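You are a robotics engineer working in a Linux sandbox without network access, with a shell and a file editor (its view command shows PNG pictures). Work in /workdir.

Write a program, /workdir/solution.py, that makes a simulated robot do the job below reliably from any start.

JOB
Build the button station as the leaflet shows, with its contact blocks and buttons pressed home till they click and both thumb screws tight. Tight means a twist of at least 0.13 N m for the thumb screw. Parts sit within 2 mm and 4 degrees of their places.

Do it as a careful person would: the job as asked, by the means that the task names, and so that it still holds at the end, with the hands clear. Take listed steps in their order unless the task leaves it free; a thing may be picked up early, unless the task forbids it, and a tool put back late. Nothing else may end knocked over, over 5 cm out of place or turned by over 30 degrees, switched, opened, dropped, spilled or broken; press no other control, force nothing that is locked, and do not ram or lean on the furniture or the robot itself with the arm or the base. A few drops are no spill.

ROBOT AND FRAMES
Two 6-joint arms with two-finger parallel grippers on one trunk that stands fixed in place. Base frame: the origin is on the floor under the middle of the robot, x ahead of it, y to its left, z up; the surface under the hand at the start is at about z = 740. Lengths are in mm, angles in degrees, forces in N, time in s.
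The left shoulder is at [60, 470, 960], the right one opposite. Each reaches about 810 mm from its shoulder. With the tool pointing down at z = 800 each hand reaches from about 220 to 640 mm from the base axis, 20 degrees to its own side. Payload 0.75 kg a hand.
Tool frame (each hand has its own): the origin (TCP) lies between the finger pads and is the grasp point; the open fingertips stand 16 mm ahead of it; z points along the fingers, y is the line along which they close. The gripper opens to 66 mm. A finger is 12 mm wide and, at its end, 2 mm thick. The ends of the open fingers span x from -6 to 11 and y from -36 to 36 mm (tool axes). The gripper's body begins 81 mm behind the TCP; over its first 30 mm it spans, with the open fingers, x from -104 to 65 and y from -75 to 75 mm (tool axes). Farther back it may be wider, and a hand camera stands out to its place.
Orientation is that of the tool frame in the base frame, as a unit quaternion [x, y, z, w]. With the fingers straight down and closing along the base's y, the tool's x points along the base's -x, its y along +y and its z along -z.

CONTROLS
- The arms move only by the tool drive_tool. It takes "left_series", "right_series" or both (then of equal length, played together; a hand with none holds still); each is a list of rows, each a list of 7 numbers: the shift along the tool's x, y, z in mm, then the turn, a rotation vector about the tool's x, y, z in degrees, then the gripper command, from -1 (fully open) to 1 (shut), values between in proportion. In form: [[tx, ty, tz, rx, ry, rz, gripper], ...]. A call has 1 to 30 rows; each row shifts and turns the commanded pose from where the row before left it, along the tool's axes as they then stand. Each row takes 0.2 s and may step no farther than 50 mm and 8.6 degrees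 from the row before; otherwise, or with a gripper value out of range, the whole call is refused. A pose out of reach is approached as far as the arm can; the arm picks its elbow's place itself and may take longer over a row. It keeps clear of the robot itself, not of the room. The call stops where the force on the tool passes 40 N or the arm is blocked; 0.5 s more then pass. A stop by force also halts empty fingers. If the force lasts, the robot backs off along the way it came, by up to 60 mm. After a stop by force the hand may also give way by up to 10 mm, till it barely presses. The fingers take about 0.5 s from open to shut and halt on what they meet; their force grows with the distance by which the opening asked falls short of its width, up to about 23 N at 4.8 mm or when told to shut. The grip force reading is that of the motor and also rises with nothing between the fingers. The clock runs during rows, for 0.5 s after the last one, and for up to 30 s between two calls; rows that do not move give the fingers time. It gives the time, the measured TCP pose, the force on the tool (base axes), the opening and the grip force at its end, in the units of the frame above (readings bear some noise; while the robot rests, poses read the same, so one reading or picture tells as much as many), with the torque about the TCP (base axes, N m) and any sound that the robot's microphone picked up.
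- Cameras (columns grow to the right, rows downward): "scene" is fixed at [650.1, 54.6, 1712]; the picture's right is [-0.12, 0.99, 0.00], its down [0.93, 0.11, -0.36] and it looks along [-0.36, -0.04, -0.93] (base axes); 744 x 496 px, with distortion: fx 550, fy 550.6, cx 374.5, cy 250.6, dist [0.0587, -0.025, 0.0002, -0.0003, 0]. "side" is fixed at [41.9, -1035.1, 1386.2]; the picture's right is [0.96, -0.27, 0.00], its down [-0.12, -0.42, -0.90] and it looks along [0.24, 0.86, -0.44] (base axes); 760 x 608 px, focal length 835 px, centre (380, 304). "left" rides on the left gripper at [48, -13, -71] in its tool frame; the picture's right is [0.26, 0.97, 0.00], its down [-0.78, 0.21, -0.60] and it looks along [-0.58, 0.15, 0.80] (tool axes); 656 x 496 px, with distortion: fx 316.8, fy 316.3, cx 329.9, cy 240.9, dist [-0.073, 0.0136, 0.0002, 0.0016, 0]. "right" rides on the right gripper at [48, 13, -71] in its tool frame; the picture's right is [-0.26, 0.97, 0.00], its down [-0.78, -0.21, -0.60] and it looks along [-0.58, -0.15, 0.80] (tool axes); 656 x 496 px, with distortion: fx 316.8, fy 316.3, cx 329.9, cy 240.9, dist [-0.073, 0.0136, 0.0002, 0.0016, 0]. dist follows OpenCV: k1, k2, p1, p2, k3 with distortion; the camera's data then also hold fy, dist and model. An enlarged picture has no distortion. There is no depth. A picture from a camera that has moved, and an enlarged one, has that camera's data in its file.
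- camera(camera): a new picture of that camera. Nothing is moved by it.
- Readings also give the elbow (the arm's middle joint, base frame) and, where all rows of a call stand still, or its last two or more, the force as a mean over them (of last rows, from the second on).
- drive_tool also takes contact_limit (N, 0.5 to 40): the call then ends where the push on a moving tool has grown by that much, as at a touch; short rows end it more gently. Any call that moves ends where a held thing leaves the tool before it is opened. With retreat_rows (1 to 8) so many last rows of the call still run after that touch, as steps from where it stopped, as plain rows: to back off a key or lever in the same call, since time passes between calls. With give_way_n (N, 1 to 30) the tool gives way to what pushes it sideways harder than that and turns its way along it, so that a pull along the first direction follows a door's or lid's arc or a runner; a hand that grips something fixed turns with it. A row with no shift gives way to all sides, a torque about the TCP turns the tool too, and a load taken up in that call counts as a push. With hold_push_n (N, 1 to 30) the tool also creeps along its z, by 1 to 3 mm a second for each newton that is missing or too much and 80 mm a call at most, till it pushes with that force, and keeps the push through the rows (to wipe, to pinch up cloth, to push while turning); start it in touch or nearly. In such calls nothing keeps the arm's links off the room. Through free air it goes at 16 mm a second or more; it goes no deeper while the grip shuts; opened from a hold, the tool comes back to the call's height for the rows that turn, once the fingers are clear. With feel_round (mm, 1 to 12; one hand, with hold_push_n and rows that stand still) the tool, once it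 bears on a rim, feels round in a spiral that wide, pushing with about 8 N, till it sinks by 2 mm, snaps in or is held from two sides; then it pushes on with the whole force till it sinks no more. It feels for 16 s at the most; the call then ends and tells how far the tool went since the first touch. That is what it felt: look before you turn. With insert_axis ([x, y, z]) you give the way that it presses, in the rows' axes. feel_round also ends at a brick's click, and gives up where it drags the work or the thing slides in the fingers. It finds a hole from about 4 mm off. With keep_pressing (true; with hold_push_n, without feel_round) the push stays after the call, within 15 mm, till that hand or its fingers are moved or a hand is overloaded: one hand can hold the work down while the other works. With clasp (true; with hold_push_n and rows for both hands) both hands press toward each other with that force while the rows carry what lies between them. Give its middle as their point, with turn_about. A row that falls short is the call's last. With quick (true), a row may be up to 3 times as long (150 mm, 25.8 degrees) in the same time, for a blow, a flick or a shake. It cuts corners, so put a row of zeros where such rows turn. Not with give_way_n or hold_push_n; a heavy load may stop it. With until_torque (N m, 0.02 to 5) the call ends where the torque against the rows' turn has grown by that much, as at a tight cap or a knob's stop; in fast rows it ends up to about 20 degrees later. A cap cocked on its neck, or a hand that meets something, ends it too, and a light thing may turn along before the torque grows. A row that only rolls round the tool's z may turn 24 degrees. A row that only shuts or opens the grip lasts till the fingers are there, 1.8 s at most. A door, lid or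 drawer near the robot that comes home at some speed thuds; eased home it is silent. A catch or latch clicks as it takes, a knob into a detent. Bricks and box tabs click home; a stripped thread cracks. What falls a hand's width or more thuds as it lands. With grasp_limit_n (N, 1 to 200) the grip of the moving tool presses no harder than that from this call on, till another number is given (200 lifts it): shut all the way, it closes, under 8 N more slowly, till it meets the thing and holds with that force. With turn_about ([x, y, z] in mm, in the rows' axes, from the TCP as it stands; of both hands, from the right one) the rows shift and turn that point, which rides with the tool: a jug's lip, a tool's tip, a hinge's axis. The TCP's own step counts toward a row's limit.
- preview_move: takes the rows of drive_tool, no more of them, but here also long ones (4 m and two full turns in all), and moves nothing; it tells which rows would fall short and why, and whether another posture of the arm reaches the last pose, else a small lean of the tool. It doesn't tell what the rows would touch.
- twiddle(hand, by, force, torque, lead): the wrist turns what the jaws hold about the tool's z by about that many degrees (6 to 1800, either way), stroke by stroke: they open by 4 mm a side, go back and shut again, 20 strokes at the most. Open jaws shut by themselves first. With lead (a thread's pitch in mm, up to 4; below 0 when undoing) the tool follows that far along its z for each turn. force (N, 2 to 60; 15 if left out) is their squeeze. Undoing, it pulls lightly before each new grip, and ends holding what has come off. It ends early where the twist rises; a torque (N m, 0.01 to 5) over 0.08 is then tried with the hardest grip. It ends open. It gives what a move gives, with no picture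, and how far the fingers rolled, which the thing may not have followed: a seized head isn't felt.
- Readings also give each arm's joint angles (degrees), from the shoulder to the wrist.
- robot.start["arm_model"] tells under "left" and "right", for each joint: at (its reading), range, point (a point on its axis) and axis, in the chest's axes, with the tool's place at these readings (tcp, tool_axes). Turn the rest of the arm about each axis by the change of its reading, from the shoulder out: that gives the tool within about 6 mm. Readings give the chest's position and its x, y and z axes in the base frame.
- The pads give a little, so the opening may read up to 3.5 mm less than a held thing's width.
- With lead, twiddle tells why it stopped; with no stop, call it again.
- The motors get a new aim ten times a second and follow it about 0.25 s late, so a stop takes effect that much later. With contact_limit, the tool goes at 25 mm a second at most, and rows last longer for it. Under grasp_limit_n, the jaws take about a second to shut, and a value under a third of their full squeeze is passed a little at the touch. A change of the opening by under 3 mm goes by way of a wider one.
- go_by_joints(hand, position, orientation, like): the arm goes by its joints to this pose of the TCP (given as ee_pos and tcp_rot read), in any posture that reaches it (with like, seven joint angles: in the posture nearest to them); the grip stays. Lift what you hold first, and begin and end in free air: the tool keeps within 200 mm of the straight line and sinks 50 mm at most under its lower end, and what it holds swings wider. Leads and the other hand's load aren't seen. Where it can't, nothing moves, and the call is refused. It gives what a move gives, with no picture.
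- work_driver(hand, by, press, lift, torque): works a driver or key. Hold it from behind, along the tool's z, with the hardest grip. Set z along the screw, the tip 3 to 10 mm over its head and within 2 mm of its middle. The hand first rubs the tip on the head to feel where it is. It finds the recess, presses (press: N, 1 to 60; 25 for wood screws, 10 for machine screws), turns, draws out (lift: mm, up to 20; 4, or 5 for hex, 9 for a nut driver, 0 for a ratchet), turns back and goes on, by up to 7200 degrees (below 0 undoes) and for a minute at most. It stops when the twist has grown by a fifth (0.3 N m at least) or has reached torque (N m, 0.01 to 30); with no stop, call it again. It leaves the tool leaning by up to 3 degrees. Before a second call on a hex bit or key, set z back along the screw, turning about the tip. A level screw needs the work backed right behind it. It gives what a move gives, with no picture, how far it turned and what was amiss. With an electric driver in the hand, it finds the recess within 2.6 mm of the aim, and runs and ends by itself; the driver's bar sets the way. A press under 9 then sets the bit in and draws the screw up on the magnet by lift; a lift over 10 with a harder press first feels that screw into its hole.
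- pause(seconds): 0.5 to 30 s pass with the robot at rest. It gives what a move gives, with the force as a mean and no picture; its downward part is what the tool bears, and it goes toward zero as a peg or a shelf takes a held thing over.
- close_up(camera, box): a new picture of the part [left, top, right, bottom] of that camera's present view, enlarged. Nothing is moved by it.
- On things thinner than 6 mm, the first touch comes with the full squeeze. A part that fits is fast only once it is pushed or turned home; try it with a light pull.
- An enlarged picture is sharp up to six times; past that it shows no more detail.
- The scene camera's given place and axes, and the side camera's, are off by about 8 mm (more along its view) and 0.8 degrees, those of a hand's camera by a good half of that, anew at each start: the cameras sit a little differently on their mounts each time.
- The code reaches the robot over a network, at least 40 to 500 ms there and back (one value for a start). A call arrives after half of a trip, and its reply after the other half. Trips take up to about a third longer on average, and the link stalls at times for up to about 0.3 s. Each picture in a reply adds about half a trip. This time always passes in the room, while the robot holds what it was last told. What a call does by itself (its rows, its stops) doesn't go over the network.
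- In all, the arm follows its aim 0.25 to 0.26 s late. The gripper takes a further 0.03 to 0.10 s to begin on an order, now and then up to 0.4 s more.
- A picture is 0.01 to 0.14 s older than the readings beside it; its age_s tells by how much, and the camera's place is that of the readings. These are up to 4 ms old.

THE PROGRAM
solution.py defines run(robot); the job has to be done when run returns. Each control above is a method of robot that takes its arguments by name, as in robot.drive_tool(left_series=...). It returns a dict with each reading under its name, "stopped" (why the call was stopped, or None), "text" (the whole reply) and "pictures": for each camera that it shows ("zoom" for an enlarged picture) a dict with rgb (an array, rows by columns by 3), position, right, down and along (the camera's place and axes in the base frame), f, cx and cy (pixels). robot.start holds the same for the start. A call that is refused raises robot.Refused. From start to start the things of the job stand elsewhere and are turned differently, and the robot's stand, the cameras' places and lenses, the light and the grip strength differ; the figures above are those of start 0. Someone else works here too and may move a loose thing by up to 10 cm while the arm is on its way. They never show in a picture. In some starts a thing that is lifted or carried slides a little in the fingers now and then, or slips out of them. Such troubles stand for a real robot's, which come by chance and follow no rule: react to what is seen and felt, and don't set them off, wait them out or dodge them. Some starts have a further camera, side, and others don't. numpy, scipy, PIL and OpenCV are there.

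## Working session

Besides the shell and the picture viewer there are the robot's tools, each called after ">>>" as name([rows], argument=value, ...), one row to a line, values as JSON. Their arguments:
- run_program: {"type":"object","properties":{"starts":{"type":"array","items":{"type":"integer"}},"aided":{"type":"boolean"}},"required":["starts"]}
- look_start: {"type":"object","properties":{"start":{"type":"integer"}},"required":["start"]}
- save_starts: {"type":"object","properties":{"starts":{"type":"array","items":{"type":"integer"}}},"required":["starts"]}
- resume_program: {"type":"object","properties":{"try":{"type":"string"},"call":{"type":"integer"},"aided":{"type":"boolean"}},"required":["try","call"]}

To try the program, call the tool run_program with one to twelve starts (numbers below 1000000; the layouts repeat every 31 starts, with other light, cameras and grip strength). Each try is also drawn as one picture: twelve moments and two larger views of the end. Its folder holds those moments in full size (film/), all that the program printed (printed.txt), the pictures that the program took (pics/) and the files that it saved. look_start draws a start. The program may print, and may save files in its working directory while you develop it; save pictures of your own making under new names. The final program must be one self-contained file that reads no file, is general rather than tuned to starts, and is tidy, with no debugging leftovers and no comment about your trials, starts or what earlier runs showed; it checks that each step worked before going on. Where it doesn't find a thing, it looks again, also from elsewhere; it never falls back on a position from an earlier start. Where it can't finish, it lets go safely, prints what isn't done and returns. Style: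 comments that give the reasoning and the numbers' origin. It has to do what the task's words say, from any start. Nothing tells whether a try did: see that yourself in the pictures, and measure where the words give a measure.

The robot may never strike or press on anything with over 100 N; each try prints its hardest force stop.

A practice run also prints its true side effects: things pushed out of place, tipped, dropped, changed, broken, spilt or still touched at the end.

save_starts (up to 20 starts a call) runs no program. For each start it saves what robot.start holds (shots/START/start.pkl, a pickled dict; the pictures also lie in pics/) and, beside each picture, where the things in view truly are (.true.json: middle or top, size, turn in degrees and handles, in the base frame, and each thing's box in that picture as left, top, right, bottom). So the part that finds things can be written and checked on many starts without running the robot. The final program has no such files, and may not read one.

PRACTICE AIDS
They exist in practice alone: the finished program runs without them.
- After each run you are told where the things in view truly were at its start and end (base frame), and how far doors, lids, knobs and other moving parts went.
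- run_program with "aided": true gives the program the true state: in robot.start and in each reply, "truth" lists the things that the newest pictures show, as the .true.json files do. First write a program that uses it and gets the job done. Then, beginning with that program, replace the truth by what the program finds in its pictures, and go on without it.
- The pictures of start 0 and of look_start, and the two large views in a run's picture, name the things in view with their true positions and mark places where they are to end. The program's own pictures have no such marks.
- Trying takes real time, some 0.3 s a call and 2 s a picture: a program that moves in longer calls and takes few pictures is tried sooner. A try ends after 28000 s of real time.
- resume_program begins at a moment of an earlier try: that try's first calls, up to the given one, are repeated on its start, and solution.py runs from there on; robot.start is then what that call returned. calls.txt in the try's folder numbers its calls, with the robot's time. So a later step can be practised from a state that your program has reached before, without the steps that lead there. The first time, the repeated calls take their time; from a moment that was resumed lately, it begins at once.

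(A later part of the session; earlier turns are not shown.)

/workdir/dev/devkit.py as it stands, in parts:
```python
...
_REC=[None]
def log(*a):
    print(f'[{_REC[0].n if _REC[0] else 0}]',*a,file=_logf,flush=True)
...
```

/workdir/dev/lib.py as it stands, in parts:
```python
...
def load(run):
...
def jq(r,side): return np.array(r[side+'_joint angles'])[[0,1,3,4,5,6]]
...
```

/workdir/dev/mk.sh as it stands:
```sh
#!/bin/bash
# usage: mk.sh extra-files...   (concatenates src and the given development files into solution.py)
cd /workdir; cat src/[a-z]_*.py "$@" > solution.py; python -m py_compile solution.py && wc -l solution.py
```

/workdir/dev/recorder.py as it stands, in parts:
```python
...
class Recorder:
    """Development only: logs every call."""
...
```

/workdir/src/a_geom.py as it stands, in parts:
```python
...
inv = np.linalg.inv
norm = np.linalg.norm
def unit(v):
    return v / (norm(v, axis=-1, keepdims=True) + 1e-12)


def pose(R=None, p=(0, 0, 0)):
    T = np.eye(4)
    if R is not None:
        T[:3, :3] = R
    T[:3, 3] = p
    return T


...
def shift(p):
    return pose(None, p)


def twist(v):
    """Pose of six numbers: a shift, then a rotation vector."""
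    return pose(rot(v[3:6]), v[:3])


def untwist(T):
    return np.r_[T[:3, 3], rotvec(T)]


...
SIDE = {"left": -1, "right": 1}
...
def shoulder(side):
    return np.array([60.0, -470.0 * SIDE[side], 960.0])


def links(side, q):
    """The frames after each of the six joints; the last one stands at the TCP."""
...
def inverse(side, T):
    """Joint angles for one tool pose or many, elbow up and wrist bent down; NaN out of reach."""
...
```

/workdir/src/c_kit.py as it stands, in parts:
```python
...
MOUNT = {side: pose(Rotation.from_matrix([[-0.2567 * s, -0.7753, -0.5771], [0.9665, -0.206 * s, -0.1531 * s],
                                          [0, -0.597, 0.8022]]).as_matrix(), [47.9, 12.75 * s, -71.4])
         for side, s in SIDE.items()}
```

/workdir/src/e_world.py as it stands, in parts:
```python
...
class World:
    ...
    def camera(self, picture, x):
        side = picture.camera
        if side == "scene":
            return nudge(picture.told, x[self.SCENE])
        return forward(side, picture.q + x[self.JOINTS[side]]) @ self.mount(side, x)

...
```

```bash
cd /workdir; cat src/g_plan.py src/i_job.py; cat dev/x2.py dev/devkit.py dev/recorder.py
```

```text
# ----------------------------------------------------------------------------------------------
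# Planning: which hand takes a part how, and whether it must be set down and taken anew on the way
# ----------------------------------------------------------------------------------------------

def shell(x, y, z, spacing=16):
    """Points on the outside of a box given by its three ranges."""
    axes = [np.linspace(a, b, int(np.ceil((b - a) / spacing)) + 1) for a, b in (x, y, z)]
    points = np.stack(np.meshgrid(*axes), -1).reshape(-1, 3)
    return points[((points == points.min(0)) | (points == points.max(0))).any(1)]


# The hand in its tool frame: rear fingers, rail, the two camera mounts and the wrist.
BODY = np.vstack([shell((-34, 34), (-62, 62), (-80, -54)), shell((-37, 37), (-75, 75), (-111, -81)),
                  shell((-104, -37), (-28, 28), (-125, -93)), shell((37, 65), (-28, 28), (-111, -70)),
                  shell((-45, 45), (-45, 45), (-245, -111), 23)])
CORNERS = BODY[ConvexHull(BODY).vertices]
# One finger's wedge, from its tip (s = 0) to 51 mm behind it.
WEDGE = np.array([[x, y, 16 - 51 * s] for s in (0, 0.1, 0.2, 0.32, 0.45, 0.6, 0.8, 1)
                  for x in np.linspace(-1.8 - 18.2 * s, 8.2 + 10.1 * s, 3 + int(4 * s))
                  for y in (5.1 * s, 1.8 + 22.7 * s)])
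TIPS = np.tile(WEDGE[:, 2] > 8, 2)
PLATFORM = [box(90, 640, 0, 833, "black", 90 * X)]
OPEN = 66.0
PLAY = 11.0         # by how much the jaws stand wider than a part when they pass over it


def finger_points(gap):
    side = WEDGE + np.multiply.outer(gap / 2, Y)[..., None, :]
    return np.concatenate([side, side * [1, -1, 1]], -2)


class Terrain:
    """The height of everything but one part, on a grid. As nothing overhangs, a hand that is
    clear somewhere can also get there straight from above."""

    CELL, CORNER = 2.0, np.array([0.0, -800.0])

    def __init__(self, world, but=None):
        self.bare = np.full((800, 480), TABLE_Z, np.float32)
        faces = [face for meshes, T in world.fixed() + world.loose(but) + [(PLATFORM, np.eye(4))]
                 for m in meshes for face in apply(T, m.points)[m.faces[m.normals @ T[2, :3] > 0.01]]]
        for face in sorted(faces, key=lambda f: f[:, 2].max()):
            corners = np.round((face[:, :2] - self.CORNER) / self.CELL * 16).astype(np.int32)
            cv2.fillConvexPoly(self.bare, corners, max(TABLE_Z, face[:, 2].max()), shift=4)
        self.fine, self.wide, self.coarse = (cv2.dilate(self.bare, self.disc(mm)) for mm in (2, 6, 10))
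        self.table_edge = world.table_edge

    def disc(self, radius):
        return cv2.getStructuringElement(cv2.MORPH_ELLIPSE, (2 * int(radius / self.CELL) + 1,) * 2)

    def at(self, heights, points):
        i = np.round((points[..., :2] - self.CORNER) / self.CELL).astype(np.int32)
        return heights[np.clip(i[..., 1], 0, 799), np.clip(i[..., 0], 0, 479)]

    def clearance(self, heights, poses, points):
        """For each pose: how high above the heights the lowest of these points is."""
        placed = apply_all(poses, points)
        return (placed[..., 2] - self.at(heights, placed)).min(1)

    def headroom(self, poses, gap, load=None):
        """The same for a hand under way, which allows for a part that is not where it is thought."""
        points = np.vstack([BODY, finger_points(gap)] + ([] if load is None else [load]))
        return self.clearance(np.maximum(self.coarse, BOARD_Z + 32), poses, points)

    def spots(self):
        """Level places, and the room (mm) round each; roomy ones that both hands reach come first."""
        step = cv2.morphologyEx(self.bare, cv2.MORPH_GRADIENT, np.ones((3, 3), np.uint8))
        x, y = np.meshgrid(*(c + self.CELL * np.arange(n) for c, n in zip(self.CORNER, self.bare.shape[::-1])))
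        level = (step < 1) & (self.bare < BOARD_Z + 1) & (x > self.table_edge + 12)
        room = np.minimum(cv2.distanceTransform(level.astype(np.uint8), cv2.DIST_L2, 5) * self.CELL, 50)
        far = np.hypot(x - shoulder("left")[0], np.abs(y) + shoulder("left")[1])
        merit = np.where((room > 19) & (x < 620) & (np.abs(y) < 480), room - far / 8 + 200, 0)
        found = []
        while merit.max() > 0 and len(found) < 64:
            k = merit.argmax()
            found.append((np.array([x.flat[k], y.flat[k], self.bare.flat[k]]), room.flat[k]))
            merit[np.hypot(x - x.flat[k], y - y.flat[k]) < 42] = 0
        return found


def strain(q):
    """What a posture costs: more toward a stretched elbow, a straight wrist or a joint's end."""
    margin = np.minimum(q - Q_LOW, Q_HIGH - q).min(-1)
    cost = sum(np.maximum(easy - value, 0) / 5
               for value, easy in ((q[..., 2], 32), (q[..., 4], 26), (margin, 16)))
    return np.where((q[..., 2] > 19) & (q[..., 4] > 9) & (margin > 5), cost, np.inf)


class Grasps:
    """The ways to hold a kind of part: the tool's pose in the part's frame, the width between
    the jaws, and what each costs for carrying and for putting the part into the station.

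    holds: (the turn that brings the jaws' line from the part's y to where it is, width, the point
    between the pads, how far the fingertips reach past it, cost). Each is tried at every pitch
    about that line.
    """

    def __init__(self, holds, pitches, fitting):
        rows = [(shift(point) @ turn(way) @ turn(Y * (180 + pitch)) @ shift([-3.2, 0, past - 16]), width,
                 cost, np.inf if way[0] else fitting(pitch))
                for way, width, point, past, cost in holds for pitch in pitches]
        self.poses, self.widths, self.costs, self.fitting = (np.array(v) for v in zip(*rows))


def upright(pitch):
    """A part that is pressed in with a slanted hand would pivot between the pads."""
    return (pitch / 10) ** 2 if abs(pitch) <= 20 else np.inf


def slanted(pitch):
    """A screw goes in best with its shaft slanting toward the hand's camera, which sees the tip."""
    if not 30 <= abs(pitch) <= 65:
        return np.inf
    return abs(pitch + 48) / 8 if pitch < 0 else 2 + abs(pitch - 55) / 10


ANY_PITCH = range(-180, 180, 5)
GRASPS = {
    BLOCK: Grasps([(0 * Z, 17.8, 20 * Z, 7, 0), (0 * Z, 17.8, 15 * Z, 4, 1), (90 * Z, 34, 15 * Z, 4, 1),
                   (90 * X, 30.6, 15.3 * Z, 4, 4)], ANY_PITCH, upright),
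    # The fingertips end above the cover when the bezel sits on it.
    BUTTON: Grasps([(0 * Z, 28.8, 18.5 * Z, 3, 0)], ANY_PITCH, upright),
    MUSHROOM: Grasps([(0 * Z, 35.6, 27 * Z, 4, 0)], ANY_PITCH, upright),
    SCREW: Grasps([(0 * Z, 19.5, 52 * Z, 4, 0), (0 * Z, 19.5, 52 * Z, 1.5, 2)], ANY_PITCH, slanted),
    COVER: Grasps([(spin * Z, 58, [0, y, 24], 6, (y / 12) ** 2) for spin in (90, 270) for y in (0, 14, -14, 28, -28)],
                  range(-35, 36, 5), lambda pitch: (pitch / 15) ** 2),
}
# How a part may be set down between two holds.
STAGING = {BLOCK: [0 * X, 90 * X, 90 * Y], BUTTON: [0 * Y, 74 * Y, 90 * Y], MUSHROOM: [0 * Y, 71 * Y, 90 * Y],
           SCREW: [90 * Y], COVER: [0 * Y]}
TRANSFER_COST = 9.0


class Move:
    """One hand takes the part with the tool at `take` and puts it at `goal`, the tool at `put`."""

    def __init__(self, side, width, take, put, goal, final):
        self.side, self.width, self.take, self.put, self.goal, self.final = side, width, take, put, goal, final


class Planner:
    """Finds the cheapest chain of moves that brings a part to its seat, and gives the first.

    held: (side, tool pose in the part's frame, width) if a hand has the part already.
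    """

    def __init__(self, world, part, seat, held=None):
        self.world, self.part, self.kind, self.seat, self.held = world, part, part.kind, seat, held
        self.terrain = Terrain(world, part)
        known = GRASPS[self.kind]
        self.grasps, self.widths, self.costs, self.fitting = known.poses, known.widths, known.costs, known.fitting
        if held:
            unlike = np.abs(self.kind.spins[:, None] @ self.grasps - held[1])[..., :3, :].sum(-2) @ [9, 9, 9, 0.2]
            like = unlike.min(0).argmin()
            self.grasps, self.widths = np.concatenate([self.grasps, [held[1]]]), np.r_[self.widths, held[2]]
            self.costs, self.fitting = np.r_[self.costs, 0], np.r_[self.fitting, self.fitting[like]]

    def cost(self, side, tools, widths):
        """What each of these tool poses costs; infinite where the arm or the room forbids it."""
        offsets, terrain = self.world.x[World.JOINTS[side]], self.terrain
        cost = strain(inverse(side, tools) - offsets)
        cost += 1.5 * (np.degrees(np.arccos(np.clip(-tools[:, 2, 2], -1, 1))) / 45) ** 2
        possible = np.flatnonzero(np.isfinite(cost))
        for k in np.array_split(possible, len(possible) // 2000 + 1):
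            cost[k] += np.where((inverse(side, shift(45 * Z) @ tools[k])[:, 4] > 3)
                                & (terrain.clearance(terrain.coarse, tools[k], CORNERS) > 4), 0, np.inf)
            k = k[np.isfinite(cost[k])]
            jaws = np.concatenate([finger_points(widths[k])[:, TIPS],
                                   finger_points(np.minimum(widths[k] + PLAY, OPEN))], 1)
            jaws = apply_all(tools[k], jaws)
            tight, roomy = ((jaws[..., 2] - terrain.at(h, jaws)).min(1) for h in (terrain.fine, terrain.wide))
            cost[k] += np.where(tight > 0.9, 2.5 * (roomy < 0), np.inf)
            k = k[np.isfinite(cost[k])]
            room = terrain.clearance(terrain.coarse, tools[k], BODY)
            cost[k] += np.where(room > 4, np.maximum(20 - room, 0) / 6, np.inf)
        return cost

    def table(self, poses):
        """The least cost for each pose of the part, hand and grasp, and the spin that has it."""
        spun = poses[:, None] @ self.kind.spins
        # Only tools that point downward, with fairly level jaws, come into question.
        up = np.einsum("psi,gij->psgj", spun[:, :, 2, :3], self.grasps[:, :3, 1:3])
        slant = np.abs(up[..., 0])
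        p, s, g = np.nonzero((up[..., 1] < (-0.4 if len(poses) == 1 else -0.6)) & (slant < (0.55 if len(poses) < 30 else 0.14)))
        costs = np.full((len(poses), 2, len(self.grasps), len(self.kind.spins)), np.inf, np.float32)
        for hand, side in enumerate(SIDE):
            costs[p, hand, g, s] = self.cost(side, spun[p, s] @ self.grasps[g], self.widths[g]) + 8 * slant[p, s, g]
        return costs.min(3), costs.argmin(3)

    def stages(self, spots):
        """Poses in which the part could lie there clear of everything, and what each costs."""
        kind, terrain = self.kind, self.terrain
        turns = [rot(Z * yaw) @ rot(rest) for rest in STAGING[kind]
                 for yaw in range(0, 1 if kind.round and not rest.any() else 360, 20)]
        low, high = kind.points.min(0), kind.points.max(0)
        poses = np.array([kind.resting(R, spot[:2] + (R @ (kind.centre - (low + high) / 2))[:2], spot[2])
                          for spot, _ in spots for R in turns])
        under = apply_all(poses, shell(*zip(low, high), 8))
        level = np.ptp(np.c_[terrain.at(terrain.fine, under), terrain.at(terrain.bare, under)], axis=1) < 1
        level &= under[..., 0].min(1) > terrain.table_edge + 15
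        # A round part on its side may roll a little.
        rolls = kind.round & (np.abs(poses[:, 2, 2]) < 0.7)
        costs = np.repeat([(50 - room) / 15 for _, room in spots], len(turns)) * (1 + rolls)
        return poses[level], costs[level]

    def start(self, shun):
        """What it costs to take the part with each hand and grasp, and where the tool then is."""
        if self.held:
            costs = np.full((2, len(self.grasps)), np.inf)
            costs[list(SIDE).index(self.held[0]), -1] = 0
            return costs, None
        # At the edge of its reach a hand may have to take a part askew; the jaws then turn it.
        skews = [0 * Z] + [yaw * Z + roll for yaw in (0, 11, -11, 22, -22)
                           for roll in [0 * X] + [12 * v for v in (X, -X, Y, -Y)] * (self.kind is BLOCK)][1:]
        centre = self.part.pose @ shift(self.kind.centre)
        poses = np.array([nudge(centre, np.r_[0, 0, 0, v]) @ shift(-self.kind.centre)
                          for v in skews[:1 if self.kind is COVER else None]])
        costs, spin = self.table(poses)
        costs[1:] += (TRANSFER_COST + norm(skews, axis=1)[1:len(poses)] / 3)[:, None, None]
        tools = poses[:, None, None] @ self.kind.spins[spin] @ self.grasps
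        for move in shun:
            hand = list(SIDE).index(move.side)
            costs[:, hand] += 4 * (np.abs(tools[:, hand] - move.take)[..., :3, :3].max((2, 3)) < 0.3)
        return costs.min(0), np.take_along_axis(tools, costs.argmin(0)[None, ..., None, None], 0)[0]

    def next_move(self, shun=()):
        """shun: moves that have failed; the like of them cost more. Gives None if there is no way."""
        first, takes = self.start(shun)
        poses, extra = self.seat[None], np.zeros(1)
        table, spin = self.table(poses)
        table += self.fitting
        if not (np.isfinite(first).any() and np.isfinite(table).any()):
            return None
        spots, moves = None, 1
        while True:
            # value[i]: the cost of getting from pose i to the seat, which is pose 0.
            value = np.r_[0, np.full(len(poses) - 1, np.inf)]
            for _ in range(4):
                onward = (table + value[:, None, None]).min(0) + self.costs
                value[1:] = TRANSFER_COST + extra[1:] + (table[1:] + onward).min((1, 2))
            total = first + table + value[:, None, None] + self.costs
            # More places to set it down are tried as long as the best way is a dear one.
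            if total.min() < TRANSFER_COST * moves or spots == []:
                break
            spots = self.terrain.spots() if spots is None else spots
            (stages, dear), spots, moves = self.stages(spots[:8]), spots[8:], moves + 1
            more = (stages, dear, *self.table(stages))
            poses, extra, table, spin = (np.concatenate(v) for v in zip((poses, extra, table, spin), more))
        if not np.isfinite(total.min()):
            return None
        k, hand, g = np.unravel_index(total.argmin(), total.shape)
        goal = poses[k] @ self.kind.spins[spin[k, hand, g]]
        move = Move(list(SIDE)[hand], self.widths[g], None if self.held else takes[hand, g],
                    goal @ self.grasps[g], goal, k == 0)
        move.total = total.min()
        return move


# ----------------------------------------------------------------------------------------------
# The job
# ----------------------------------------------------------------------------------------------

SMALL_KINDS = (BLOCK, BUTTON, MUSHROOM, SCREW)


def gripped(kind, hold):
    """The tool's pose in a part's frame, once the jaws have closed from this one."""
    y, pads = hold[:3, 1], apply(hold, [3, 0, 11])
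    square = unit(y * [1, 1, 0]) if kind.round else np.round(y * 0.72)
    middle = 15.3 * Z * (kind is BLOCK)
    return pose(align(y, square) @ hold[:3, :3], pads - square * ((pads - middle) @ square)) @ shift([-3, 0, -11])


class Job:
    def __init__(self, robot):
        self.robot, self.world = robot, World(robot)
        self.arms = {side: Arm(self.world, side) for side in SIDE}

    def use(self, side):
        """One arm works at a time, while the other is parked."""
        for other in self.arms.values():
            if other.side != side:
                other.park()
        return self.arms.get(side)

    def prepare(self):
        """Find the board, and from it how each arm's readings and camera are off."""
        world, start = self.world, self.robot.start["pictures"]
        self.use(None)
        for _ in range(3):
            scene = world.shoot("scene")
            if world.find_board(scene):
                break
        else:
            raise Trouble("the kit's board was not found")
        world.table_edge = world.x[0] + TABLE_EDGE
        world.balance(scene)
        world.find_leaflet(scene)
        # One fixed camera cannot tell its own shift from the board's as well as it seems to.
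        world.P = np.diag(World.DOUBT ** 2)
        for side in SIDE:
            self.calibrate(self.use(side), world.develop(side, start[side]))
        self.use(None)
        scene = world.shoot("scene")
        world.learn(scene, search=True)
        world.table_edge = world.x[0] + TABLE_EDGE
        world.find_leaflet(scene)
        self.survey(scene)

    def calibrate(self, arm, picture):
        """Fit the fingers and the board in pictures from postures as unlike as can be."""
        world, used = self.world, []
        for _ in range(7):
            world.balance(picture)
            world.learn(picture, search=not used, fingers=True)
            if world.learn(picture, search=True):
                used.append(picture.q)
                world.balance(picture)
            if len(used) == 4:
                return
            spots = apply(world.board(), [[-30, y * SIDE[arm.side], BOARD_Z] for y in (-20, -120)])
            poses = np.concatenate([arm.viewpoints(spot, 250) for spot in spots])
            poses = poses[poses[:, 2, 3] > BOARD_Z + 110]
            unlike = (arm.joints(poses)[:, None] - (used + [picture.q])) * [1, 1, 1, 1.5, 1, 0.4]
            arm.travel(poses[norm(unlike, axis=2).min(1).argmax()])
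            picture = world.shoot(arm.side)
        raise Trouble(f"the {arm.side} hand's camera does not make out the board")

    def scene_tiles(self, scene):
        """Enlarged pictures, 300 mm high, that cover the board and the table round it."""
        for x in (-100, 115):
            for y in (-120, 120, -360, 360):
                centre = apply(inv(scene.pose) @ self.world.board(), [x, y, BOARD_Z])
                half = scene.f * 150 / centre[2] * scene.size / scene.size[1]
                uv = np.clip(scene.project(centre), half, scene.size - half)
                yield self.world.shoot("scene", np.r_[uv - half, uv + half])

    def survey(self, scene=None):
        """Find all loose parts anew, from the fixed camera."""
        world = self.world
        self.use(None)
        if scene is None:
            scene = world.shoot("scene")
            world.learn(scene)
        wanted = [p for p in world.parts if p.seat is None and all(a.part is not p for a in self.arms.values())]
        for part in wanted:
            part.pose = None
        share_out(world, [scene], [p for p in wanted if p.kind is COVER])
        share_out(world, self.scene_tiles(scene), [p for p in wanted if p.kind is not COVER])

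    # -- Taking a part ---------------------------------------------------------------------------

    def spot(self, part, picture):
        """Find the part in a close picture, near where it is thought to lie."""
        world, kind = self.world, part.kind
        things = world.fixed() + world.loose(but=part)
        found = identify(world, picture, part.centre, [kind], things, 14, (part.colour, part.pose))
        mine = next((f for f in found if f.colour == part.colour), None)
        return mine if mine and mine.plain and mine.support > 0.33 and mine.score > found[0].score - 15 else None

    def take(self, part, move):
        """Look at the part from close by and grip it. False if it did not lie as was thought."""
        world, arm, kind = self.world, self.use(move.side), part.kind
        arm.opening = OPEN
        arm.travel(arm.overlook(move.take))
        seen = self.spot(part, arm.look())
        if not seen:
            part.pose = None
            return False
        before, part.pose = part.pose, kind.likest(seen.pose, part.pose)
        take = part.pose @ inv(before) @ move.take
        change = untwist(inv(move.take) @ take)
        if norm(change[:3]) > 15 or norm(change[3:]) > 12:
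            return False
        arm.opening = min(move.width + PLAY, OPEN)
        if arm.line(shift(42 * Z) @ take, 25) or arm.line(shift(6 * Z) @ take):
            raise Trouble(f"the hand met something on its way to the {part.name}")
        arm.correct(take)
        arm.settle(take)
        tool = arm.tool
        arm.grip(0)
        if not move.width - 5 < arm.gap < move.width + 4:
            raise Trouble(f"the jaws did not close on the {part.name}")
        # The closing jaws have centred the part, and squared it if it has flat sides.
        arm.part, arm.hold, part.pose = part, gripped(kind, inv(part.pose) @ tool), None
        return True

    def inspect(self, arm):
        """A picture that tells both where the hand is and how the part sits in it."""
        world, part = self.world, arm.part
        picture = arm.look()
        tool = inv(world.mount(arm.side)) @ shift([3, 0, 11])
        behind = world.backdrop(picture, world.fixed() + world.loose())

        def fitted(doubt, search):
            def place(x):
                return [[(part.meshes, tool @ twist(x * doubt) @ shift([-3, 0, -11]) @ inv(arm.hold))] + behind]
            fit = Fit([picture], place, 6, spacing=5)
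            return (fit.search() if search else fit).refine((10, 6, 4, 3) if search else (6, 4, 3))

        # Most likely it sits as it did. But it may have slid or pivoted between the pads.
        fit, slid = fitted([0.5, 0.3, 0.5, 0.4, 0.7, 0.7], False), fitted([3.5, 0.3, 3.5, 0.7, 8, 1.5], True)
        if slid.support > 1.2 * fit.support:
            fit = slid
        self.last = fit
        if fit.support < 0.22:
            raise Trouble(f"the {part.name} does not show between the fingers")
        arm.hold = inv(world.mount(arm.side) @ fit.place(fit.x)[0][0][1])
        # The picture's own word on the hand's pose is better than what the joints give.
        return picture.pose @ inv(world.mount(arm.side))

    def aim(self, arm, goal, point, tolerance):
        """Bring the held part to a pose, by pictures; `point` of it matters most."""
        kind = arm.part.kind
        for _ in range(5):
            tool = self.inspect(arm)
            now = tool @ inv(arm.hold)
            wanted = kind.likest(goal(), now)
            off = apply(wanted, point) - apply(now, point)
            self.log_aim(off, rotvec(wanted @ inv(now)))
            if norm(off[:2]) < tolerance and abs(off[2]) < 2 and norm(rotvec(wanted @ inv(now))) < 1.2:
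                break
            arm.correct(wanted @ inv(now) @ arm.tool, apply(inv(arm.hold), point))
        return now

def run(robot):
    robot=_REC[0]=Recorder(robot); job=Job(robot); w=job.world
    restore(job,'/workdir/runs/010_start0/world.pkl')
    for part in w.blocks[1:]:
        seat=shift([0,SLOT_Y[part.colour],FLOOR])
        m=Planner(w,part,w.station()@seat).next_move(); log(part.name,m.side,m.final,m.total)
        ok=job.take(part,m); arm=job.arms[m.side]; log('took',ok,arm.gap,arm.hold.round(1)[:3,3])
        arm.travel(shift(24*Z)@m.goal@arm.hold)
        job.aim(arm,lambda: w.station()@seat@shift(22*Z),0*Z,1.5)
        arm.line(shift(-12*Z)@arm.tool)
        job.aim(arm,lambda: w.station()@seat@shift(9.5*Z),0*Z,0.6)
        down=(-arm.tool[2,:3]).tolist()
        r=arm.send([np.zeros(6)]*3,hold_push_n=15,feel_round=3,insert_axis=down); log(state(arm,r))
        tool=job.inspect(arm); log('part',untwist(inv(w.station()@seat)@BLOCK.likest(tool@inv(arm.hold),w.station())).round(1))
        r=robot.preview_move(**{arm.side+'_series':[[0,0,0,0,0,0,1]]}); log(r['text'][:600])
        r=arm.grip(26); log(state(arm,r)); arm.part=None; part.seat=seat; arm.aim=None
        t=arm.tool; arm.line(shift(50*Z)@t); log('up',(arm.tool[:3,3]-t[:3,3]).round(1))
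        arm.look(); dump(job,f'after_{part.colour}.pkl')

import pickle as _pickle, time as _t
np.set_printoptions(precision=2, suppress=True, linewidth=200)
_logf=open('log.txt','w')
_REC=[None]
def log(*a):
    print(f'[{_REC[0].n if _REC[0] else 0}]',*a,file=_logf,flush=True)
def dump(job,name):
    w=job.world
    _pickle.dump(dict(x=w.x,P=w.P,gains=w.gains,gaps=w.gaps,leaflet=w.leaflet,edge=w.table_edge,parts=[(p.pose,p.seat) for p in w.parts],n=job.robot.n,
        arms={s:dict(q=a.q,gap=a.gap,opening=a.opening,lean=a.lean,aim=a.aim,hold=a.hold,parked=a.parked,part=w.parts.index(a.part) if a.part else None) for s,a in job.arms.items()}),open(name,'wb'))
def restore(job,name):
    d=_pickle.load(open(name,'rb')); w=job.world
    w.x,w.P,w.gains,w.gaps,w.leaflet,w.table_edge=d['x'],d['P'],d['gains'],d['gaps'],d['leaflet'],d['edge']
    for p,(a,b) in zip(w.parts,d['parts']): p.pose,p.seat=a,b
    for s,v in d['arms'].items():
        a=job.arms[s]; a.__dict__.update(v); a.part=None if v['part'] is None else w.parts[v['part']]
_learn=World.learn
def _learn2(self,picture,search=False,fingers=False,held=None):
    t=_t.process_time(); before=picture.pose; ok=_learn(self,picture,search,fingers,held); f=self.last_fit
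    log('learn',picture.camera,'fingers'*fingers,ok,f'sup {f.support:.2f} n {f.count} chi {f.x@f.x:.1f} moved',untwist(inv(before)@picture.pose).round(1),'board',self.x[:6].round(1),f'{_t.process_time()-t:.1f}s')
    return ok
World.learn=_learn2
def tiltof(T): return angle(T[:3,2],Z)
def tail(r):
    keys=('clock','left_','right_','left joints','right joints','chest')
    return ' / '.join(l for l in r['text'].split('\n') if not l.startswith(keys))
def state(arm,r):
    s=arm.side
    return f"tool {arm.tool[:3,3].round(1)} F {r.get(s+'_force')} gap {r[s+'_finger_gap']} gf {r[s+'_grip_force']} t {r['clock']} stop {r['stopped']} :: {tail(r)}"
Job.log_aim=lambda self,off,r: log('aim',off.round(1),r.round(1),f'sup {self.last.support:.2f} n {self.last.count}',self.last.x.round(1))

import json as _json, time as _time
class Recorder:
    """Development only: logs every call."""
    def __init__(self, robot):
        self._r=robot; self.start=robot.start; self.Refused=robot.Refused; self.n=0; self.tag=''
        self._f=open('calls.jsonl','w'); self._log('start',{},robot.start)
    def _log(self,name,k,r):
        d={a:b for a,b in r.items() if a not in('pictures','arm_model')}
        if 'truth' in d and name!='start' and not r.get('pictures'): d.pop('truth')
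        self._f.write(_json.dumps(dict(n=self.n,call=name,tag=self.tag,args=k,r=d,pics=list(r.get('pictures',{}))),default=lambda o:np.asarray(o).tolist())+'\n'); self._f.flush()
    def __getattr__(self,name):
        def call(**k):
            self.n+=1
            try: r=getattr(self._r,name)(**k)
            except self.Refused as e:
                self._log(name,k,{'refused':str(e)}); raise
            self._log(name,k,r); return r
        return call
```

```bash
cd /workdir; cat dev/jt.py; cat runs/012_start0/log.txt | cut -c1-330 | grep -v learn; cat dev/lib.py | head -40
```

```text
exec(open('/workdir/dev/lib.py').read())
run,side,pk,a,b=sys.argv[1:6]
L=load(run); A=pickle.load(open(pk,'rb'))['arms'][side]['aim']; last=None
for i,c in enumerate(L[1:]):
    if c['call']=='drive_tool' and side+'_series' in c['args']:
        for r in c['args'][side+'_series']: A=A@twist(np.array(r[:6]))
        if int(a)<=c['n']<=int(b) and not L[i+2]['pics']: print(c['n'],'   e(read)',jq(c['r'],side)-inverse(side,A))
    if c['pics']==[side]:
        d=json.load(open(c['file']+'.json')); T=pose(Rotation.from_matrix(np.column_stack([d['right'],d['down'],d['along']])).as_matrix(),d['position'])
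        q=inverse(side,T@inv(MOUNT[side])); aim=inverse(side,A)
        if last is not None and int(a)<=c['n']<=int(b): print(c['n'],'daim',aim-last[0],'dq',q-last[1],'e',q-aim,'rd',(jq(c['read'],side)-q).round(1))
        last=aim,q
print(q)
[0] blue contact block left True 2.0679619312286377
[9] took True 17.3 [ 3.4 -0.  28.4]
[12] aim [-2.2  0.5 -2. ] [0.  0.5 0.4] sup 0.37 n 146 [0.5 0.2 0.9 0.2 0.1 0.1]
[14] aim [ 0.6 -0.3  2. ] [-0.2 -0.1  0.1] sup 0.34 n 145 [-0.1  0.1  0.4  0.2  0.2  0.2]
[16] aim [ 1.1 -2.3  4. ] [-0.7 -0.1 -0.1] sup 0.33 n 144 [-0.1  0.   0.3  0.2  0.1  0.1]
[18] aim [ 0.9 -0.1  2. ] [-0.3 -0.  -0. ] sup 0.36 n 143 [-0.1  0.1  0.3  0.2  0.   0. ]
[20] aim [-2.2  2.1 -5. ] [0.1 0.7 0.2] sup 0.39 n 142 [-0.1 -0.1  0.2  0.2 -0.  -0. ]
[22] aim [ 2.5 -1.1  3.3] [-0.4 -0.2 -0.3] sup 0.33 n 142 [-0.1 -0.   0.2  0.2  0.1  0.1]
[24] aim [-0.3  2.  -2.6] [ 0.3 -0.1  0.2] sup 0.36 n 141 [-0.   0.1  0.1  0.1 -0.  -0. ]
[26] aim [ 0.8 -1.7  2.8] [-0.3 -0.5  0.2] sup 0.33 n 142 [-0.1 -0.   0.1  0.2 -0.1  0.1]
[28] aim [-2.1 -2.2  2.3] [-0.4  0.4 -0.2] sup 0.33 n 142 [-0.  -0.1  0.4  0.1  0.2  0.2]
[30] tool [345.6 -61.4 787. ] F [-9.7, 7.6, 9.9] gap 17.2 gf 23.0 t 222.0 stop None :: the left tool went since the first touch: [-0.5, 1.4, -0.7]
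[31] part [ 1.7 -7.6  5.6 -3.  -0.1 -1.8]
[32] every row is in reach
[33] tool [344.  -62.  787.3] F [0.6, -3.0, -0.4] gap 25.9 gf 0.1 t 225.7 stop None :: 
[34] up [20.7 20.9 18.2]
[35] green contact block left True 0.04454800486564636
[42] took True 17.3 [ 3.4 -0.  28.9]
[45] aim [12.7  3.   5.5] [ 0.7 -2.9  1.8] sup 0.32 n 149 [ 0.2  0.5 -1.   0.2  0.1 -0.2]
[47] aim [-1.4  3.1 -1.3] [0.2 0.4 0.3] sup 0.41 n 149 [ 0.4 -0.1 -0.8 -0.   0.2  0.1]
[49] aim [ 2.1 -2.7  4.9] [-0.5 -0.3  0.2] sup 0.37 n 148 [ 0.2 -0.1 -0.5 -0.2 -0.   0. ]
[51] aim [-0.5  1.  -0. ] [ 0.2 -0.1 -0.1] sup 0.39 n 149 [ 0.2 -0.2 -0.4 -0.1  0.   0. ]
[53] aim [-0.5 -0.6 -3.2] [ 0.3  0.  -0.1] sup 0.38 n 149 [ 0.1 -0.4 -0.2 -0.2 -0.2 -0.1]
[55] aim [-1.5  1.   0.5] [ 0.3 -0.1 -0.1] sup 0.33 n 150 [ 0.  -0.1 -0.1 -0.1 -0.1 -0. ]
[57] aim [ 0.5 -2.   3.9] [-0.2 -0.4  0. ] sup 0.34 n 149 [-0.1  0.2 -0.  -0.2 -0.1  0.2]
[59] aim [ 0.8 -0.6  2.5] [ 0.2 -0.4 -0.1] sup 0.35 n 150 [ 0.1 -0.1 -0.1 -0.1  0.1 -0.1]
[61] aim [ 1.  -0.5 -0.4] [-0.3  0.3  0.4] sup 0.32 n 150 [-0.   0.1 -0.1 -0.1 -0.1 -0.1]
[63] tool [342.1 -12.2 778.3] F [0.2, -2.0, 5.3] gap 17.3 gf 23.2 t 280.8 stop stopped in row 3 (left hand): it sank and bears again, or is held from two sides; the commanded pose is now the measured one :: the left tool went since the first touch: [-2.9, 3.2, -6.7] / heard: snap / stopped in row 3 (left hand): it sank and bears
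[64] part [-0.6 -0.4 -0.7 -0.9 -0.1 -0.3]
[65] every row is in reach
[66] tool [342.2 -12.7 777.9] F [1.8, -4.2, 0.1] gap 26.3 gf 0.0 t 283.6 stop None :: 
[67] up [-0.3  1.1 47.3]
[68] white contact block left True 0.0188104510307312
[79] took True 16.9 [ 2.2  0.  30.4]
[81] aim [ 5.3 -1.8  2.7] [-0.6 -0.8  0.1] sup 0.54 n 141 [0.7 0.1 0.2 0.1 0.5 0.3]
[83] aim [-2.8 -0.9  1.1] [-0.1  0.7  0.4] sup 0.56 n 139 [-0.3 -0.   0.3  0.2 -0.6  0.1]
[85] aim [0.1 0.3 0.2] [ 0.3 -0.1 -0.1] sup 0.57 n 140 [-0.  -0.1  0.1  0.4 -0.1 -0. ]
[87] aim [ 0.6 -0.2  1.3] [ 0.4 -0.2  0.1] sup 0.59 n 140 [ 0.  -0.2 -0.   0.3 -0.1  0.1]
[89] aim [-2.1 -0.3  0.4] [-0.1  0.1  0. ] sup 0.61 n 140 [-0.   0.   0.   0.2 -0.   0. ]
[91] aim [ 1.  -2.6  3.3] [-0.6 -0.2  0.1] sup 0.60 n 139 [-0.   0.1  0.1 -0.2  0.1  0.2]
[93] aim [ 0.5 -0.2  1.7] [-0.2  0.1 -0.1] sup 0.61 n 139 [ 0.  -0.1 -0.   0.3 -0.1 -0.2]
[94] tool [356.5  20.3 787.9] F [-5.8, 1.9, 10.5] gap 16.9 gf 23.0 t 345.5 stop None :: the left tool went since the first touch: [2.5, -1.1, -0.1]
[95] part [ 6.6 -8.7  5.8 -1.5 -0.8 -0.2]
[96] every row is in reach
[97] tool [355.5  21.  787.9] F [0.2, -1.0, 0.0] gap 25.9 gf 0.1 t 348.8 stop None :: 
[98] up [ 7.5 12.2 30. ]
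import glob, pickle, time, sys, os, json
for _f in sorted(glob.glob('/workdir/src/[a-z]_*.py')):
    exec(compile(open(_f).read(), _f, 'exec'))
np.set_printoptions(precision=2, suppress=True, linewidth=170)
def draw(fit, k=0, scale=1):
    edges, uv, miss, w = fit.detail
    o = sum(len(e.owner) for e in edges[:k]); e = edges[k]; n = len(e.owner)
    im = (np.clip(e.picture.rgb, 0, 1) * 255).astype(np.uint8)[:, :, ::-1].copy()
    im = cv2.resize(im, None, fx=scale, fy=scale, interpolation=cv2.INTER_CUBIC)
    for p, m, ww, a in zip(uv[o:o+n], miss[o:o+n], w[o:o+n], e.across):
        c = (0, 255, 0) if ww > .4 else (0, 255, 255) if ww > .1 else (0, 0, 255)
        P = ((p + .5) * scale - .5) * 16
        cv2.circle(im, tuple(int(v) for v in P), 14, c, -1, cv2.LINE_AA, 4)
    return im
def grid(ims, cols, name='/workdir/view/a.png', sc=1):
    h = max(i.shape[0] for i in ims); w = max(i.shape[1] for i in ims)
    S = np.zeros(((len(ims) + cols - 1) // cols * h, cols * w, 3), np.uint8)
    for k, im in enumerate(ims):
        S[k // cols * h:k // cols * h + im.shape[0], k % cols * w:k % cols * w + im.shape[1]] = im
    if sc != 1: S = cv2.resize(S, None, fx=sc, fy=sc, interpolation=cv2.INTER_AREA if sc < 1 else cv2.INTER_CUBIC)
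    cv2.imwrite(name, S)
def bgr(rgb): return (np.clip(rgb, 0, 1) * 255).astype(np.uint8)[:, :, ::-1].copy()
def load(run):
    L=[json.loads(l) for l in open(f'/workdir/runs/{run}/calls.jsonl')]
    last=L[0]['r']
    for c in L:
        if 'clock' in c['r']: last=c['r']
        c['read']=last; c['run']=run
    files=sorted((f for f in glob.glob(f'/workdir/runs/{run}/pics/*.json') if not os.path.basename(f).startswith('000') and 'true' not in f),key=lambda f:int(os.path.basename(f).split('_')[0]))
    cs=[c for c in L[1:] if c['pics']]
    for c,f in zip(cs,files[max(0,len(files)-len(cs)):]): c['file']=f[:-5]
    return L
def picdata(c,cam=None):
    cam=cam or c['pics'][0]
    b=c.get('file') or f"/workdir/runs/{c['run']}/pics/000_{cam}"
    d=json.load(open(b+'.json')); d['rgb']=cv2.imread(b+'.png')[:,:,::-1]
    return d
def jq(r,side): return np.array(r[side+'_joint angles'])[[0,1,3,4,5,6]]
def rp(r,side): return pose(Rotation.from_quat(r[side+'_tcp_rot']).as_matrix(),r[side+'_ee_pos'])
def sources(meshes, local):
```

```bash
cd /workdir; export OMP_NUM_THREADS=1; cat > dev/kk.py <<'EOF'
exec(open('/workdir/dev/lib.py').read())
def jac(side,q):
    F=links(side,q); s=SIDE[side]; p=F[-1][:3,3]
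    ax=[Z*s,Y,Y,Z*s,Y,Z*s]
    J=np.zeros((6,6))
    for i,(f,a) in enumerate(zip(F,ax)):
        w=f[:3,:3]@a; J[:3,i]=np.cross(w,p-f[:3,3])/1000; J[3:,i]=w
    return J
if __name__=='__main__':
  rows=[]
  for run in sys.argv[1:]:
    L=load(run); A={s:None for s in SIDE}
    for i,c in enumerate(L[1:],1):
        r=c['r']
        if c['call']=='go_by_joints':
            a=c['args']; A[a['hand']]=pose(Rotation.from_quat(a['orientation']).as_matrix(),a['position']); side=a['hand']
        elif c['call']=='drive_tool':
            side='left' if 'left_series' in c['args'] else 'right'
            if r.get('stopped') or 'hold_push_n' in c['args']: A[side]=None
            if A[side] is None: continue
            for row in c['args'][side+'_series']: A[side]=A[side]@twist(np.array(row[:6]))
        else: continue
        q=jq(r,side); aim=inverse(side,A[side]); tau=jac(side,q).T@np.r_[r[side+'_force'],r[side+'_torque']]
        rows.append(np.r_[q-aim,tau]); print(run,c['n'],side,q.round(0),'e',(q-aim).round(2),'tau',tau.round(2))
  R=np.array(rows)
  for j in range(6):
    k,b=np.polyfit(np.radians(R[:,j]),R[:,6+j],1); print(j,k,b,np.corrcoef(R[:,j],R[:,6+j])[0,1])
EOF
python dev/kk.py 010_start0 010_start3 | cut -c1-200 | tail -42; ls runs; grep -h -o '"call": "[a-z_]*"' runs/00[1-8]*/calls.jsonl | sort | uniq -c
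```

```text
010_start0 1 left [-24. -27. 111.  -0.  95.  -4.] e [ 0.33  0.73 -0.   -0.1  -0.07  0.23] tau [ 0.13  0.09 -1.03  0.12 -0.8   0.04]
010_start0 2 right [-24. -27. 111.  -0.  95.  -4.] e [ 0.23  0.63 -0.   -0.1   0.03 -0.07] tau [-0.24 -0.14 -1.42 -0.21 -0.56 -0.  ]
010_start0 4 left [  40.   50.   44.    1.   88. -154.] e [-0.02  0.42  1.06 -0.12 -0.08  0.19] tau [-0.08  0.57  1.38 -0.04  1.22  0.03]
010_start0 5 left [  42.   53.   41.    1.   88. -159.] e [ 0.07  0.49  0.69 -0.06 -0.07  0.25] tau [0.32 0.83 2.04 0.01 1.8  0.  ]
010_start0 7 left [49. 56. 33. 21. 86. 69.] e [-0.09  0.77  0.51 -0.39  0.15 -0.29] tau [ 0.6   0.91  1.77 -0.08  1.71 -0.01]
010_start0 8 left [ 50.  56.  31.  24.  86. 107.] e [-0.    0.74  0.39 -0.41  0.17 -0.33] tau [-0.14 -0.94 -0.75  0.06 -0.33 -0.06]
010_start0 10 left [ 52.  27.  84. -18.  58. -89.] e [-0.27  1.99 -0.06  0.45  0.17 -0.09] tau [ 0.11  0.38 -1.38 -0.08 -1.08  0.  ]
010_start0 11 left [  52.   23.   92.  -24.   54. -116.] e [-0.22  1.72  0.18  0.18  0.01  0.01] tau [ 0.43 -0.04 -1.8  -0.1  -1.17  0.02]
010_start0 13 left [-24. -28. 112.   1.  97.  -6.] e [ 0.24  0.69  0.07 -0.12 -0.14 -0.19] tau [-0.18  0.23 -0.9  -0.2  -0.84  0.03]
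010_start0 14 right [  44.   14.  107.  -15.   37. -144.] e [-0.25  0.34  0.77  0.1   0.39  0.12] tau [0.   0.16 1.74 0.16 1.04 0.02]
010_start0 16 right [  44.   50.   46.    1.   83. -137.] e [ 0.43  0.13  1.35 -0.52 -0.47 -0.1 ] tau [ 0.4   0.43  1.84  0.1   1.7  -0.01]
010_start0 18 right [41. 26. 86. 12. 50. 72.] e [ 0.18  1.91  0.04 -0.25  0.18 -0.24] tau [ 0.14  0.03 -1.83  0.1  -1.22 -0.04]
010_start0 19 right [ 39.  16. 102.  16.  38. 150.] e [ 0.04  1.65 -0.23  0.2   0.62 -0.67] tau [-0.58  0.29 -1.57  0.01 -0.98  0.01]
010_start0 21 right [-24. -27. 112.   1.  93.  -3.] e [ 0.41  0.89 -0.02  0.07 -0.57  0.76] tau [ 0.11 -0.14 -1.37  0.18 -0.82  0.01]
010_start3 2 right [-24. -26. 111.   0.  95.  -4.] e [ 0.23  0.83 -0.   -0.   -0.07  0.13] tau [ 0.14 -0.   -1.01  0.14 -0.71 -0.03]
010_start3 13 right [  33.   51.   46.    6.   85. -164.] e [ 0.02  0.21  1.18  0.03 -0.17  0.27] tau [ 0.12  1.15  2.09 -0.08  1.59  0.03]
010_start3 15 right [41. 58. 29. 29. 96. 71.] e [-0.05  0.72  0.12 -0.35  0.21 -0.09] tau [ 1.08  1.09  1.66 -0.08  1.6   0.01]
010_start3 16 right [42. 58. 28. 31. 97. 86.] e [-0.11  0.81  0.15 -0.21  0.18 -0.17] tau [ 0.74  1.19  1.74 -0.19  1.7   0.01]
010_start3 18 right [  41.   23.   92.  -13.   51. -109.] e [ 0.19  1.93 -0.29  0.26  0.61  0.04] tau [ 0.05 -0.02 -1.79 -0.06 -1.11  0.03]
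010_start3 19 right [  41.   20.   97.  -17.   47. -123.] e [0.15 1.56 0.38 0.14 0.   0.31] tau [ 0.64  0.32 -1.44  0.08 -1.01  0.04]
010_start3 21 right [-26. -28. 111.   6.  96.  -3.] e [ 0.29  0.71 -0.27 -0.28  0.22 -0.02] tau [ 0.09 -0.26 -1.07  0.12 -0.58  0.01]
0 -19.5414491759524 0.21423924497879107 -0.1898921910866139
1 -12.615406750439698 0.5000562693050467 -0.24593745431979955
2 143.89394352969524 -0.8661675229091255 0.7573043340610679
3 -1.7825124430876558 -0.003866625731969992 -0.06334726057281019
4 -43.13951774358238 0.10042568883570517 -0.1777760542256482
5 1.8490512370844527 0.00686393628192152 0.3804326545519451
003_start6
004_start0
005_start0
005_start1
005_start2
005_start3
006_start6
007_start12
007_start15
007_start2
007_start26
007_start5
007_start7
008_start0
009_start32
009_start35
009_start36
009_start37
009_start40
009_start42
009_start43
009_start44
009_start46
009_start47
009_start51
009_start54
010_start0
010_start3
011_start0
012_start0
    338 "call": "camera"
    108 "call": "close_up"
    553 "call": "drive_tool"
     14 "call": "go_by_joints"
    230 "call": "pause"
      7 "call": "start"
```

```bash
cd /workdir; cat > dev/x3.py <<'EOF'

def run(robot):
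    robot=_REC[0]=Recorder(robot); side='left'
    def jq(r): return np.delete(r['left_joint angles'],2)
    def rd():
        r=robot.pause(seconds=0.5); p=robot.camera(camera='left')['pictures']['left']
        T=pose(Rotation.from_matrix(np.column_stack([p['right'],p['down'],p['along']])).as_matrix(),p['position'])@inv(MOUNT[side])
        return r,inverse(side,T),T
    r,q0,T0=rd(); A=T0.copy(); log('q0',q0,r['left_force'])
    def go(G,name):
        nonlocal A
        w=untwist(inv(A)@G); n=int(norm(w[:3])/5)+1; st=[A@twist(w*k/n) for k in range(n+1)]
        rr=robot.drive_tool(left_series=[[*map(float,untwist(inv(a)@b)),1] for a,b in zip(st,st[1:])]+[[0,0,0,0,0,0,1]]*3); A=G
        r,q,T=rd(); log(name,'F',r['left_force'],r['left_torque'],'e',q-inverse(side,A),'dq',q-q0,'dp',(T[:3,3]-T0[:3,3]).round(1),rr['stopped'])
    rad=unit((T0[:3,3]-shoulder(side))*[1,1,0]); tan=np.cross(Z,rad); log('rad',rad,'tan',tan)
    go(T0,'zero')
    for v in (5,10,0,-5,-10,0): go(shift(v*tan)@T0,f'tan {v}')
    for v in (4,8,0,-4,-8,0): go(shift(v*rad)@T0,f'rad {v}')
    for v in (4,8,12,0): go(shift(-v*Z)@T0,f'down {v}')
EOF
dev/mk.sh dev/recorder.py dev/devkit.py dev/x3.py
```

```text
1672 solution.py
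```

>>> resume_program(try="012_start0", call=93)

```text
start 0: the program ran to its end; ended at 348 s after 53 calls; force stops 1, the hardest at 49 N; side effects: none; picture: runs/013_start0/film.png
truly, at the start (base frame, mm): station cover middle [480.0, -30.0, 767.0], turned -90.0 degrees; white contact block middle [292.0, 372.0, 755.0], turned 10.0 degrees; green contact block middle [289.0, 313.0, 755.0], turned -179.0 degrees; blue contact block middle [447.0, 268.0, 764.0], turned 100.0 degrees; red contact block middle [511.0, 204.0, 764.0], turned 135.0 degrees; white button middle [465.0, -303.0, 763.0], turned 114.0 degrees; green button middle [306.0, -263.0, 763.0], turned 178.0 degrees; blue button middle [517.0, -255.0, 763.0], turned -60.0 degrees; red button middle [403.0, -257.0, 767.0], turned 111.0 degrees; thumb screw middle [415.0, -48.0, 759.0], turned 90.0 degrees; thumb screw middle [601.0, 57.0, 750.0], turned -1.0 degrees; station base middle [345.0, -21.0, 760.0], turned -90.0 degrees; station kit board middle [405.0, -30.0, 767.0], turned -90.0 degrees
truly, at the end (base frame, mm): station cover middle [480.0, -30.0, 767.0], turned -90.0 degrees; white contact block middle [292.0, 372.0, 755.0], turned 10.0 degrees; green contact block middle [282.0, 308.0, 749.0], turned 4.0 degrees; blue contact block middle [345.0, -48.0, 766.0], turned -90.0 degrees; red contact block middle [511.0, 204.0, 764.0], turned 135.0 degrees; white button middle [465.0, -303.0, 763.0], turned 114.0 degrees; green button middle [306.0, -263.0, 763.0], turned 178.0 degrees; blue button middle [517.0, -255.0, 763.0], turned -60.0 degrees; red button middle [403.0, -257.0, 767.0], turned 111.0 degrees; thumb screw middle [415.0, -46.0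, 759.0], turned 90.0 degrees; thumb screw middle [601.0, 57.0, 750.0], turned -1.0 degrees; station base middle [345.0, -22.0, 760.0], turned -90.0 degrees; station kit board middle [405.0, -30.0, 767.0], turned -90.0 degrees; button station leaflet middle [708.0, -2.0, 873.0], turned -90.0 degrees
```

```bash
cd /workdir; cat runs/013_start0/log.txt | cut -c1-250 | head -8; sed -n '28,34p;58,75p;90,96p' runs/012_start0/calls.txt | cut -c1-200; echo; sed -n '58,75p;90,96p' runs/013_start0/calls.txt | cut -c1-200
```

```text
[2] q0 [  60.66   53.98   58.67    0.76   65.57 -122.28] [1.8, -3.3, 3.4]
[2] rad [ 0.49 -0.87 -0.  ] tan [ 0.87  0.49 -0.  ]
[5] zero F [1.3, -2.9, 2.0] [0.07, -0.01, -0.04] e [-0.   -0.04  0.06  0.01 -0.08 -0.  ] dq [-0.   -0.04  0.06  0.01 -0.08 -0.  ] dp [ 0.  -0.1  0.1] None
[8] tan 5 F [0.4, -1.4, 1.0] [0.08, -0.03, 0.02] e [ 0.48 -0.05  0.07  0.1  -0.1   0.15] dq [-0.04 -0.04  0.05  0.11 -0.08 -0.37] dp [ 0.1 -0.1  0.2] None
[11] tan 10 F [-2.5, 1.8, 0.4] [-0.05, -0.08, -0.03] e [ 0.89 -0.1   0.2   0.19 -0.18  0.1 ] dq [-0.15 -0.07  0.14  0.23 -0.13 -0.95] dp [0.6 0.4 0. ] None
[14] tan 0 F [-1.7, 3.2, 0.4] [-0.06, 0.03, -0.02] e [-0.09 -0.02 -0.03  0.18 -0.08 -0.14] dq [-0.09 -0.02 -0.03  0.18 -0.08 -0.14] dp [ 0.5 -0.3  0.3] None
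[17] tan -5 F [0.0, 1.5, -0.1] [-0.02, 0.01, 0.03] e [-0.53 -0.07  0.03  0.06 -0.08 -0.28] dq [-0.01 -0.07  0.03  0.04 -0.08  0.25] dp [ 0.2 -0.3  0.5] None
[20] tan -10 F [2.2, -0.7, -0.1] [0.02, 0.07, -0.04] e [-0.97 -0.06  0.02 -0.12 -0.06 -0.23] dq [ 0.07 -0.05 -0.   -0.16 -0.07  0.82] dp [ 0.1 -0.4  0.5] None
28 135.1 s close_up
29 156.0 s close_up
30 159.6 s close_up
31 164.6 s drive_tool
32 164.8 s camera
33 168.0 s drive_tool
34 169.1 s drive_tool
58 201.3 s camera
59 203.2 s drive_tool
60 222.0 s drive_tool
61 222.2 s camera
62 223.3 s preview_move
63 225.7 s drive_tool
64 227.0 s drive_tool
65 227.2 s camera
66 235.2 s drive_tool
67 237.5 s drive_tool
68 237.7 s camera
69 241.2 s drive_tool
70 242.3 s drive_tool
71 243.2 s drive_tool
72 244.3 s drive_tool
73 251.3 s drive_tool
74 254.4 s drive_tool
75 254.6 s camera
90 273.4 s drive_tool
91 273.7 s camera
92 275.8 s drive_tool
93 280.8 s drive_tool
94 281.0 s camera
95 282.0 s preview_move
96 283.6 s drive_tool

58 201.1 s camera
59 202.9 s drive_tool
60 221.8 s drive_tool
61 221.9 s camera
62 223.0 s preview_move
63 225.3 s drive_tool
64 226.6 s drive_tool
65 226.8 s camera
66 234.8 s drive_tool
67 237.0 s drive_tool
68 237.2 s camera
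69 240.7 s drive_tool
70 242.2 s drive_tool
71 243.6 s drive_tool
72 244.7 s drive_tool
73 251.7 s drive_tool
74 254.7 s drive_tool
75 254.9 s camera
90 273.7 s drive_tool
91 273.9 s camera
92 276.1 s drive_tool
93 292.1 s drive_tool
94 293.3 s pause
95 293.5 s camera
96 295.2 s drive_tool
```

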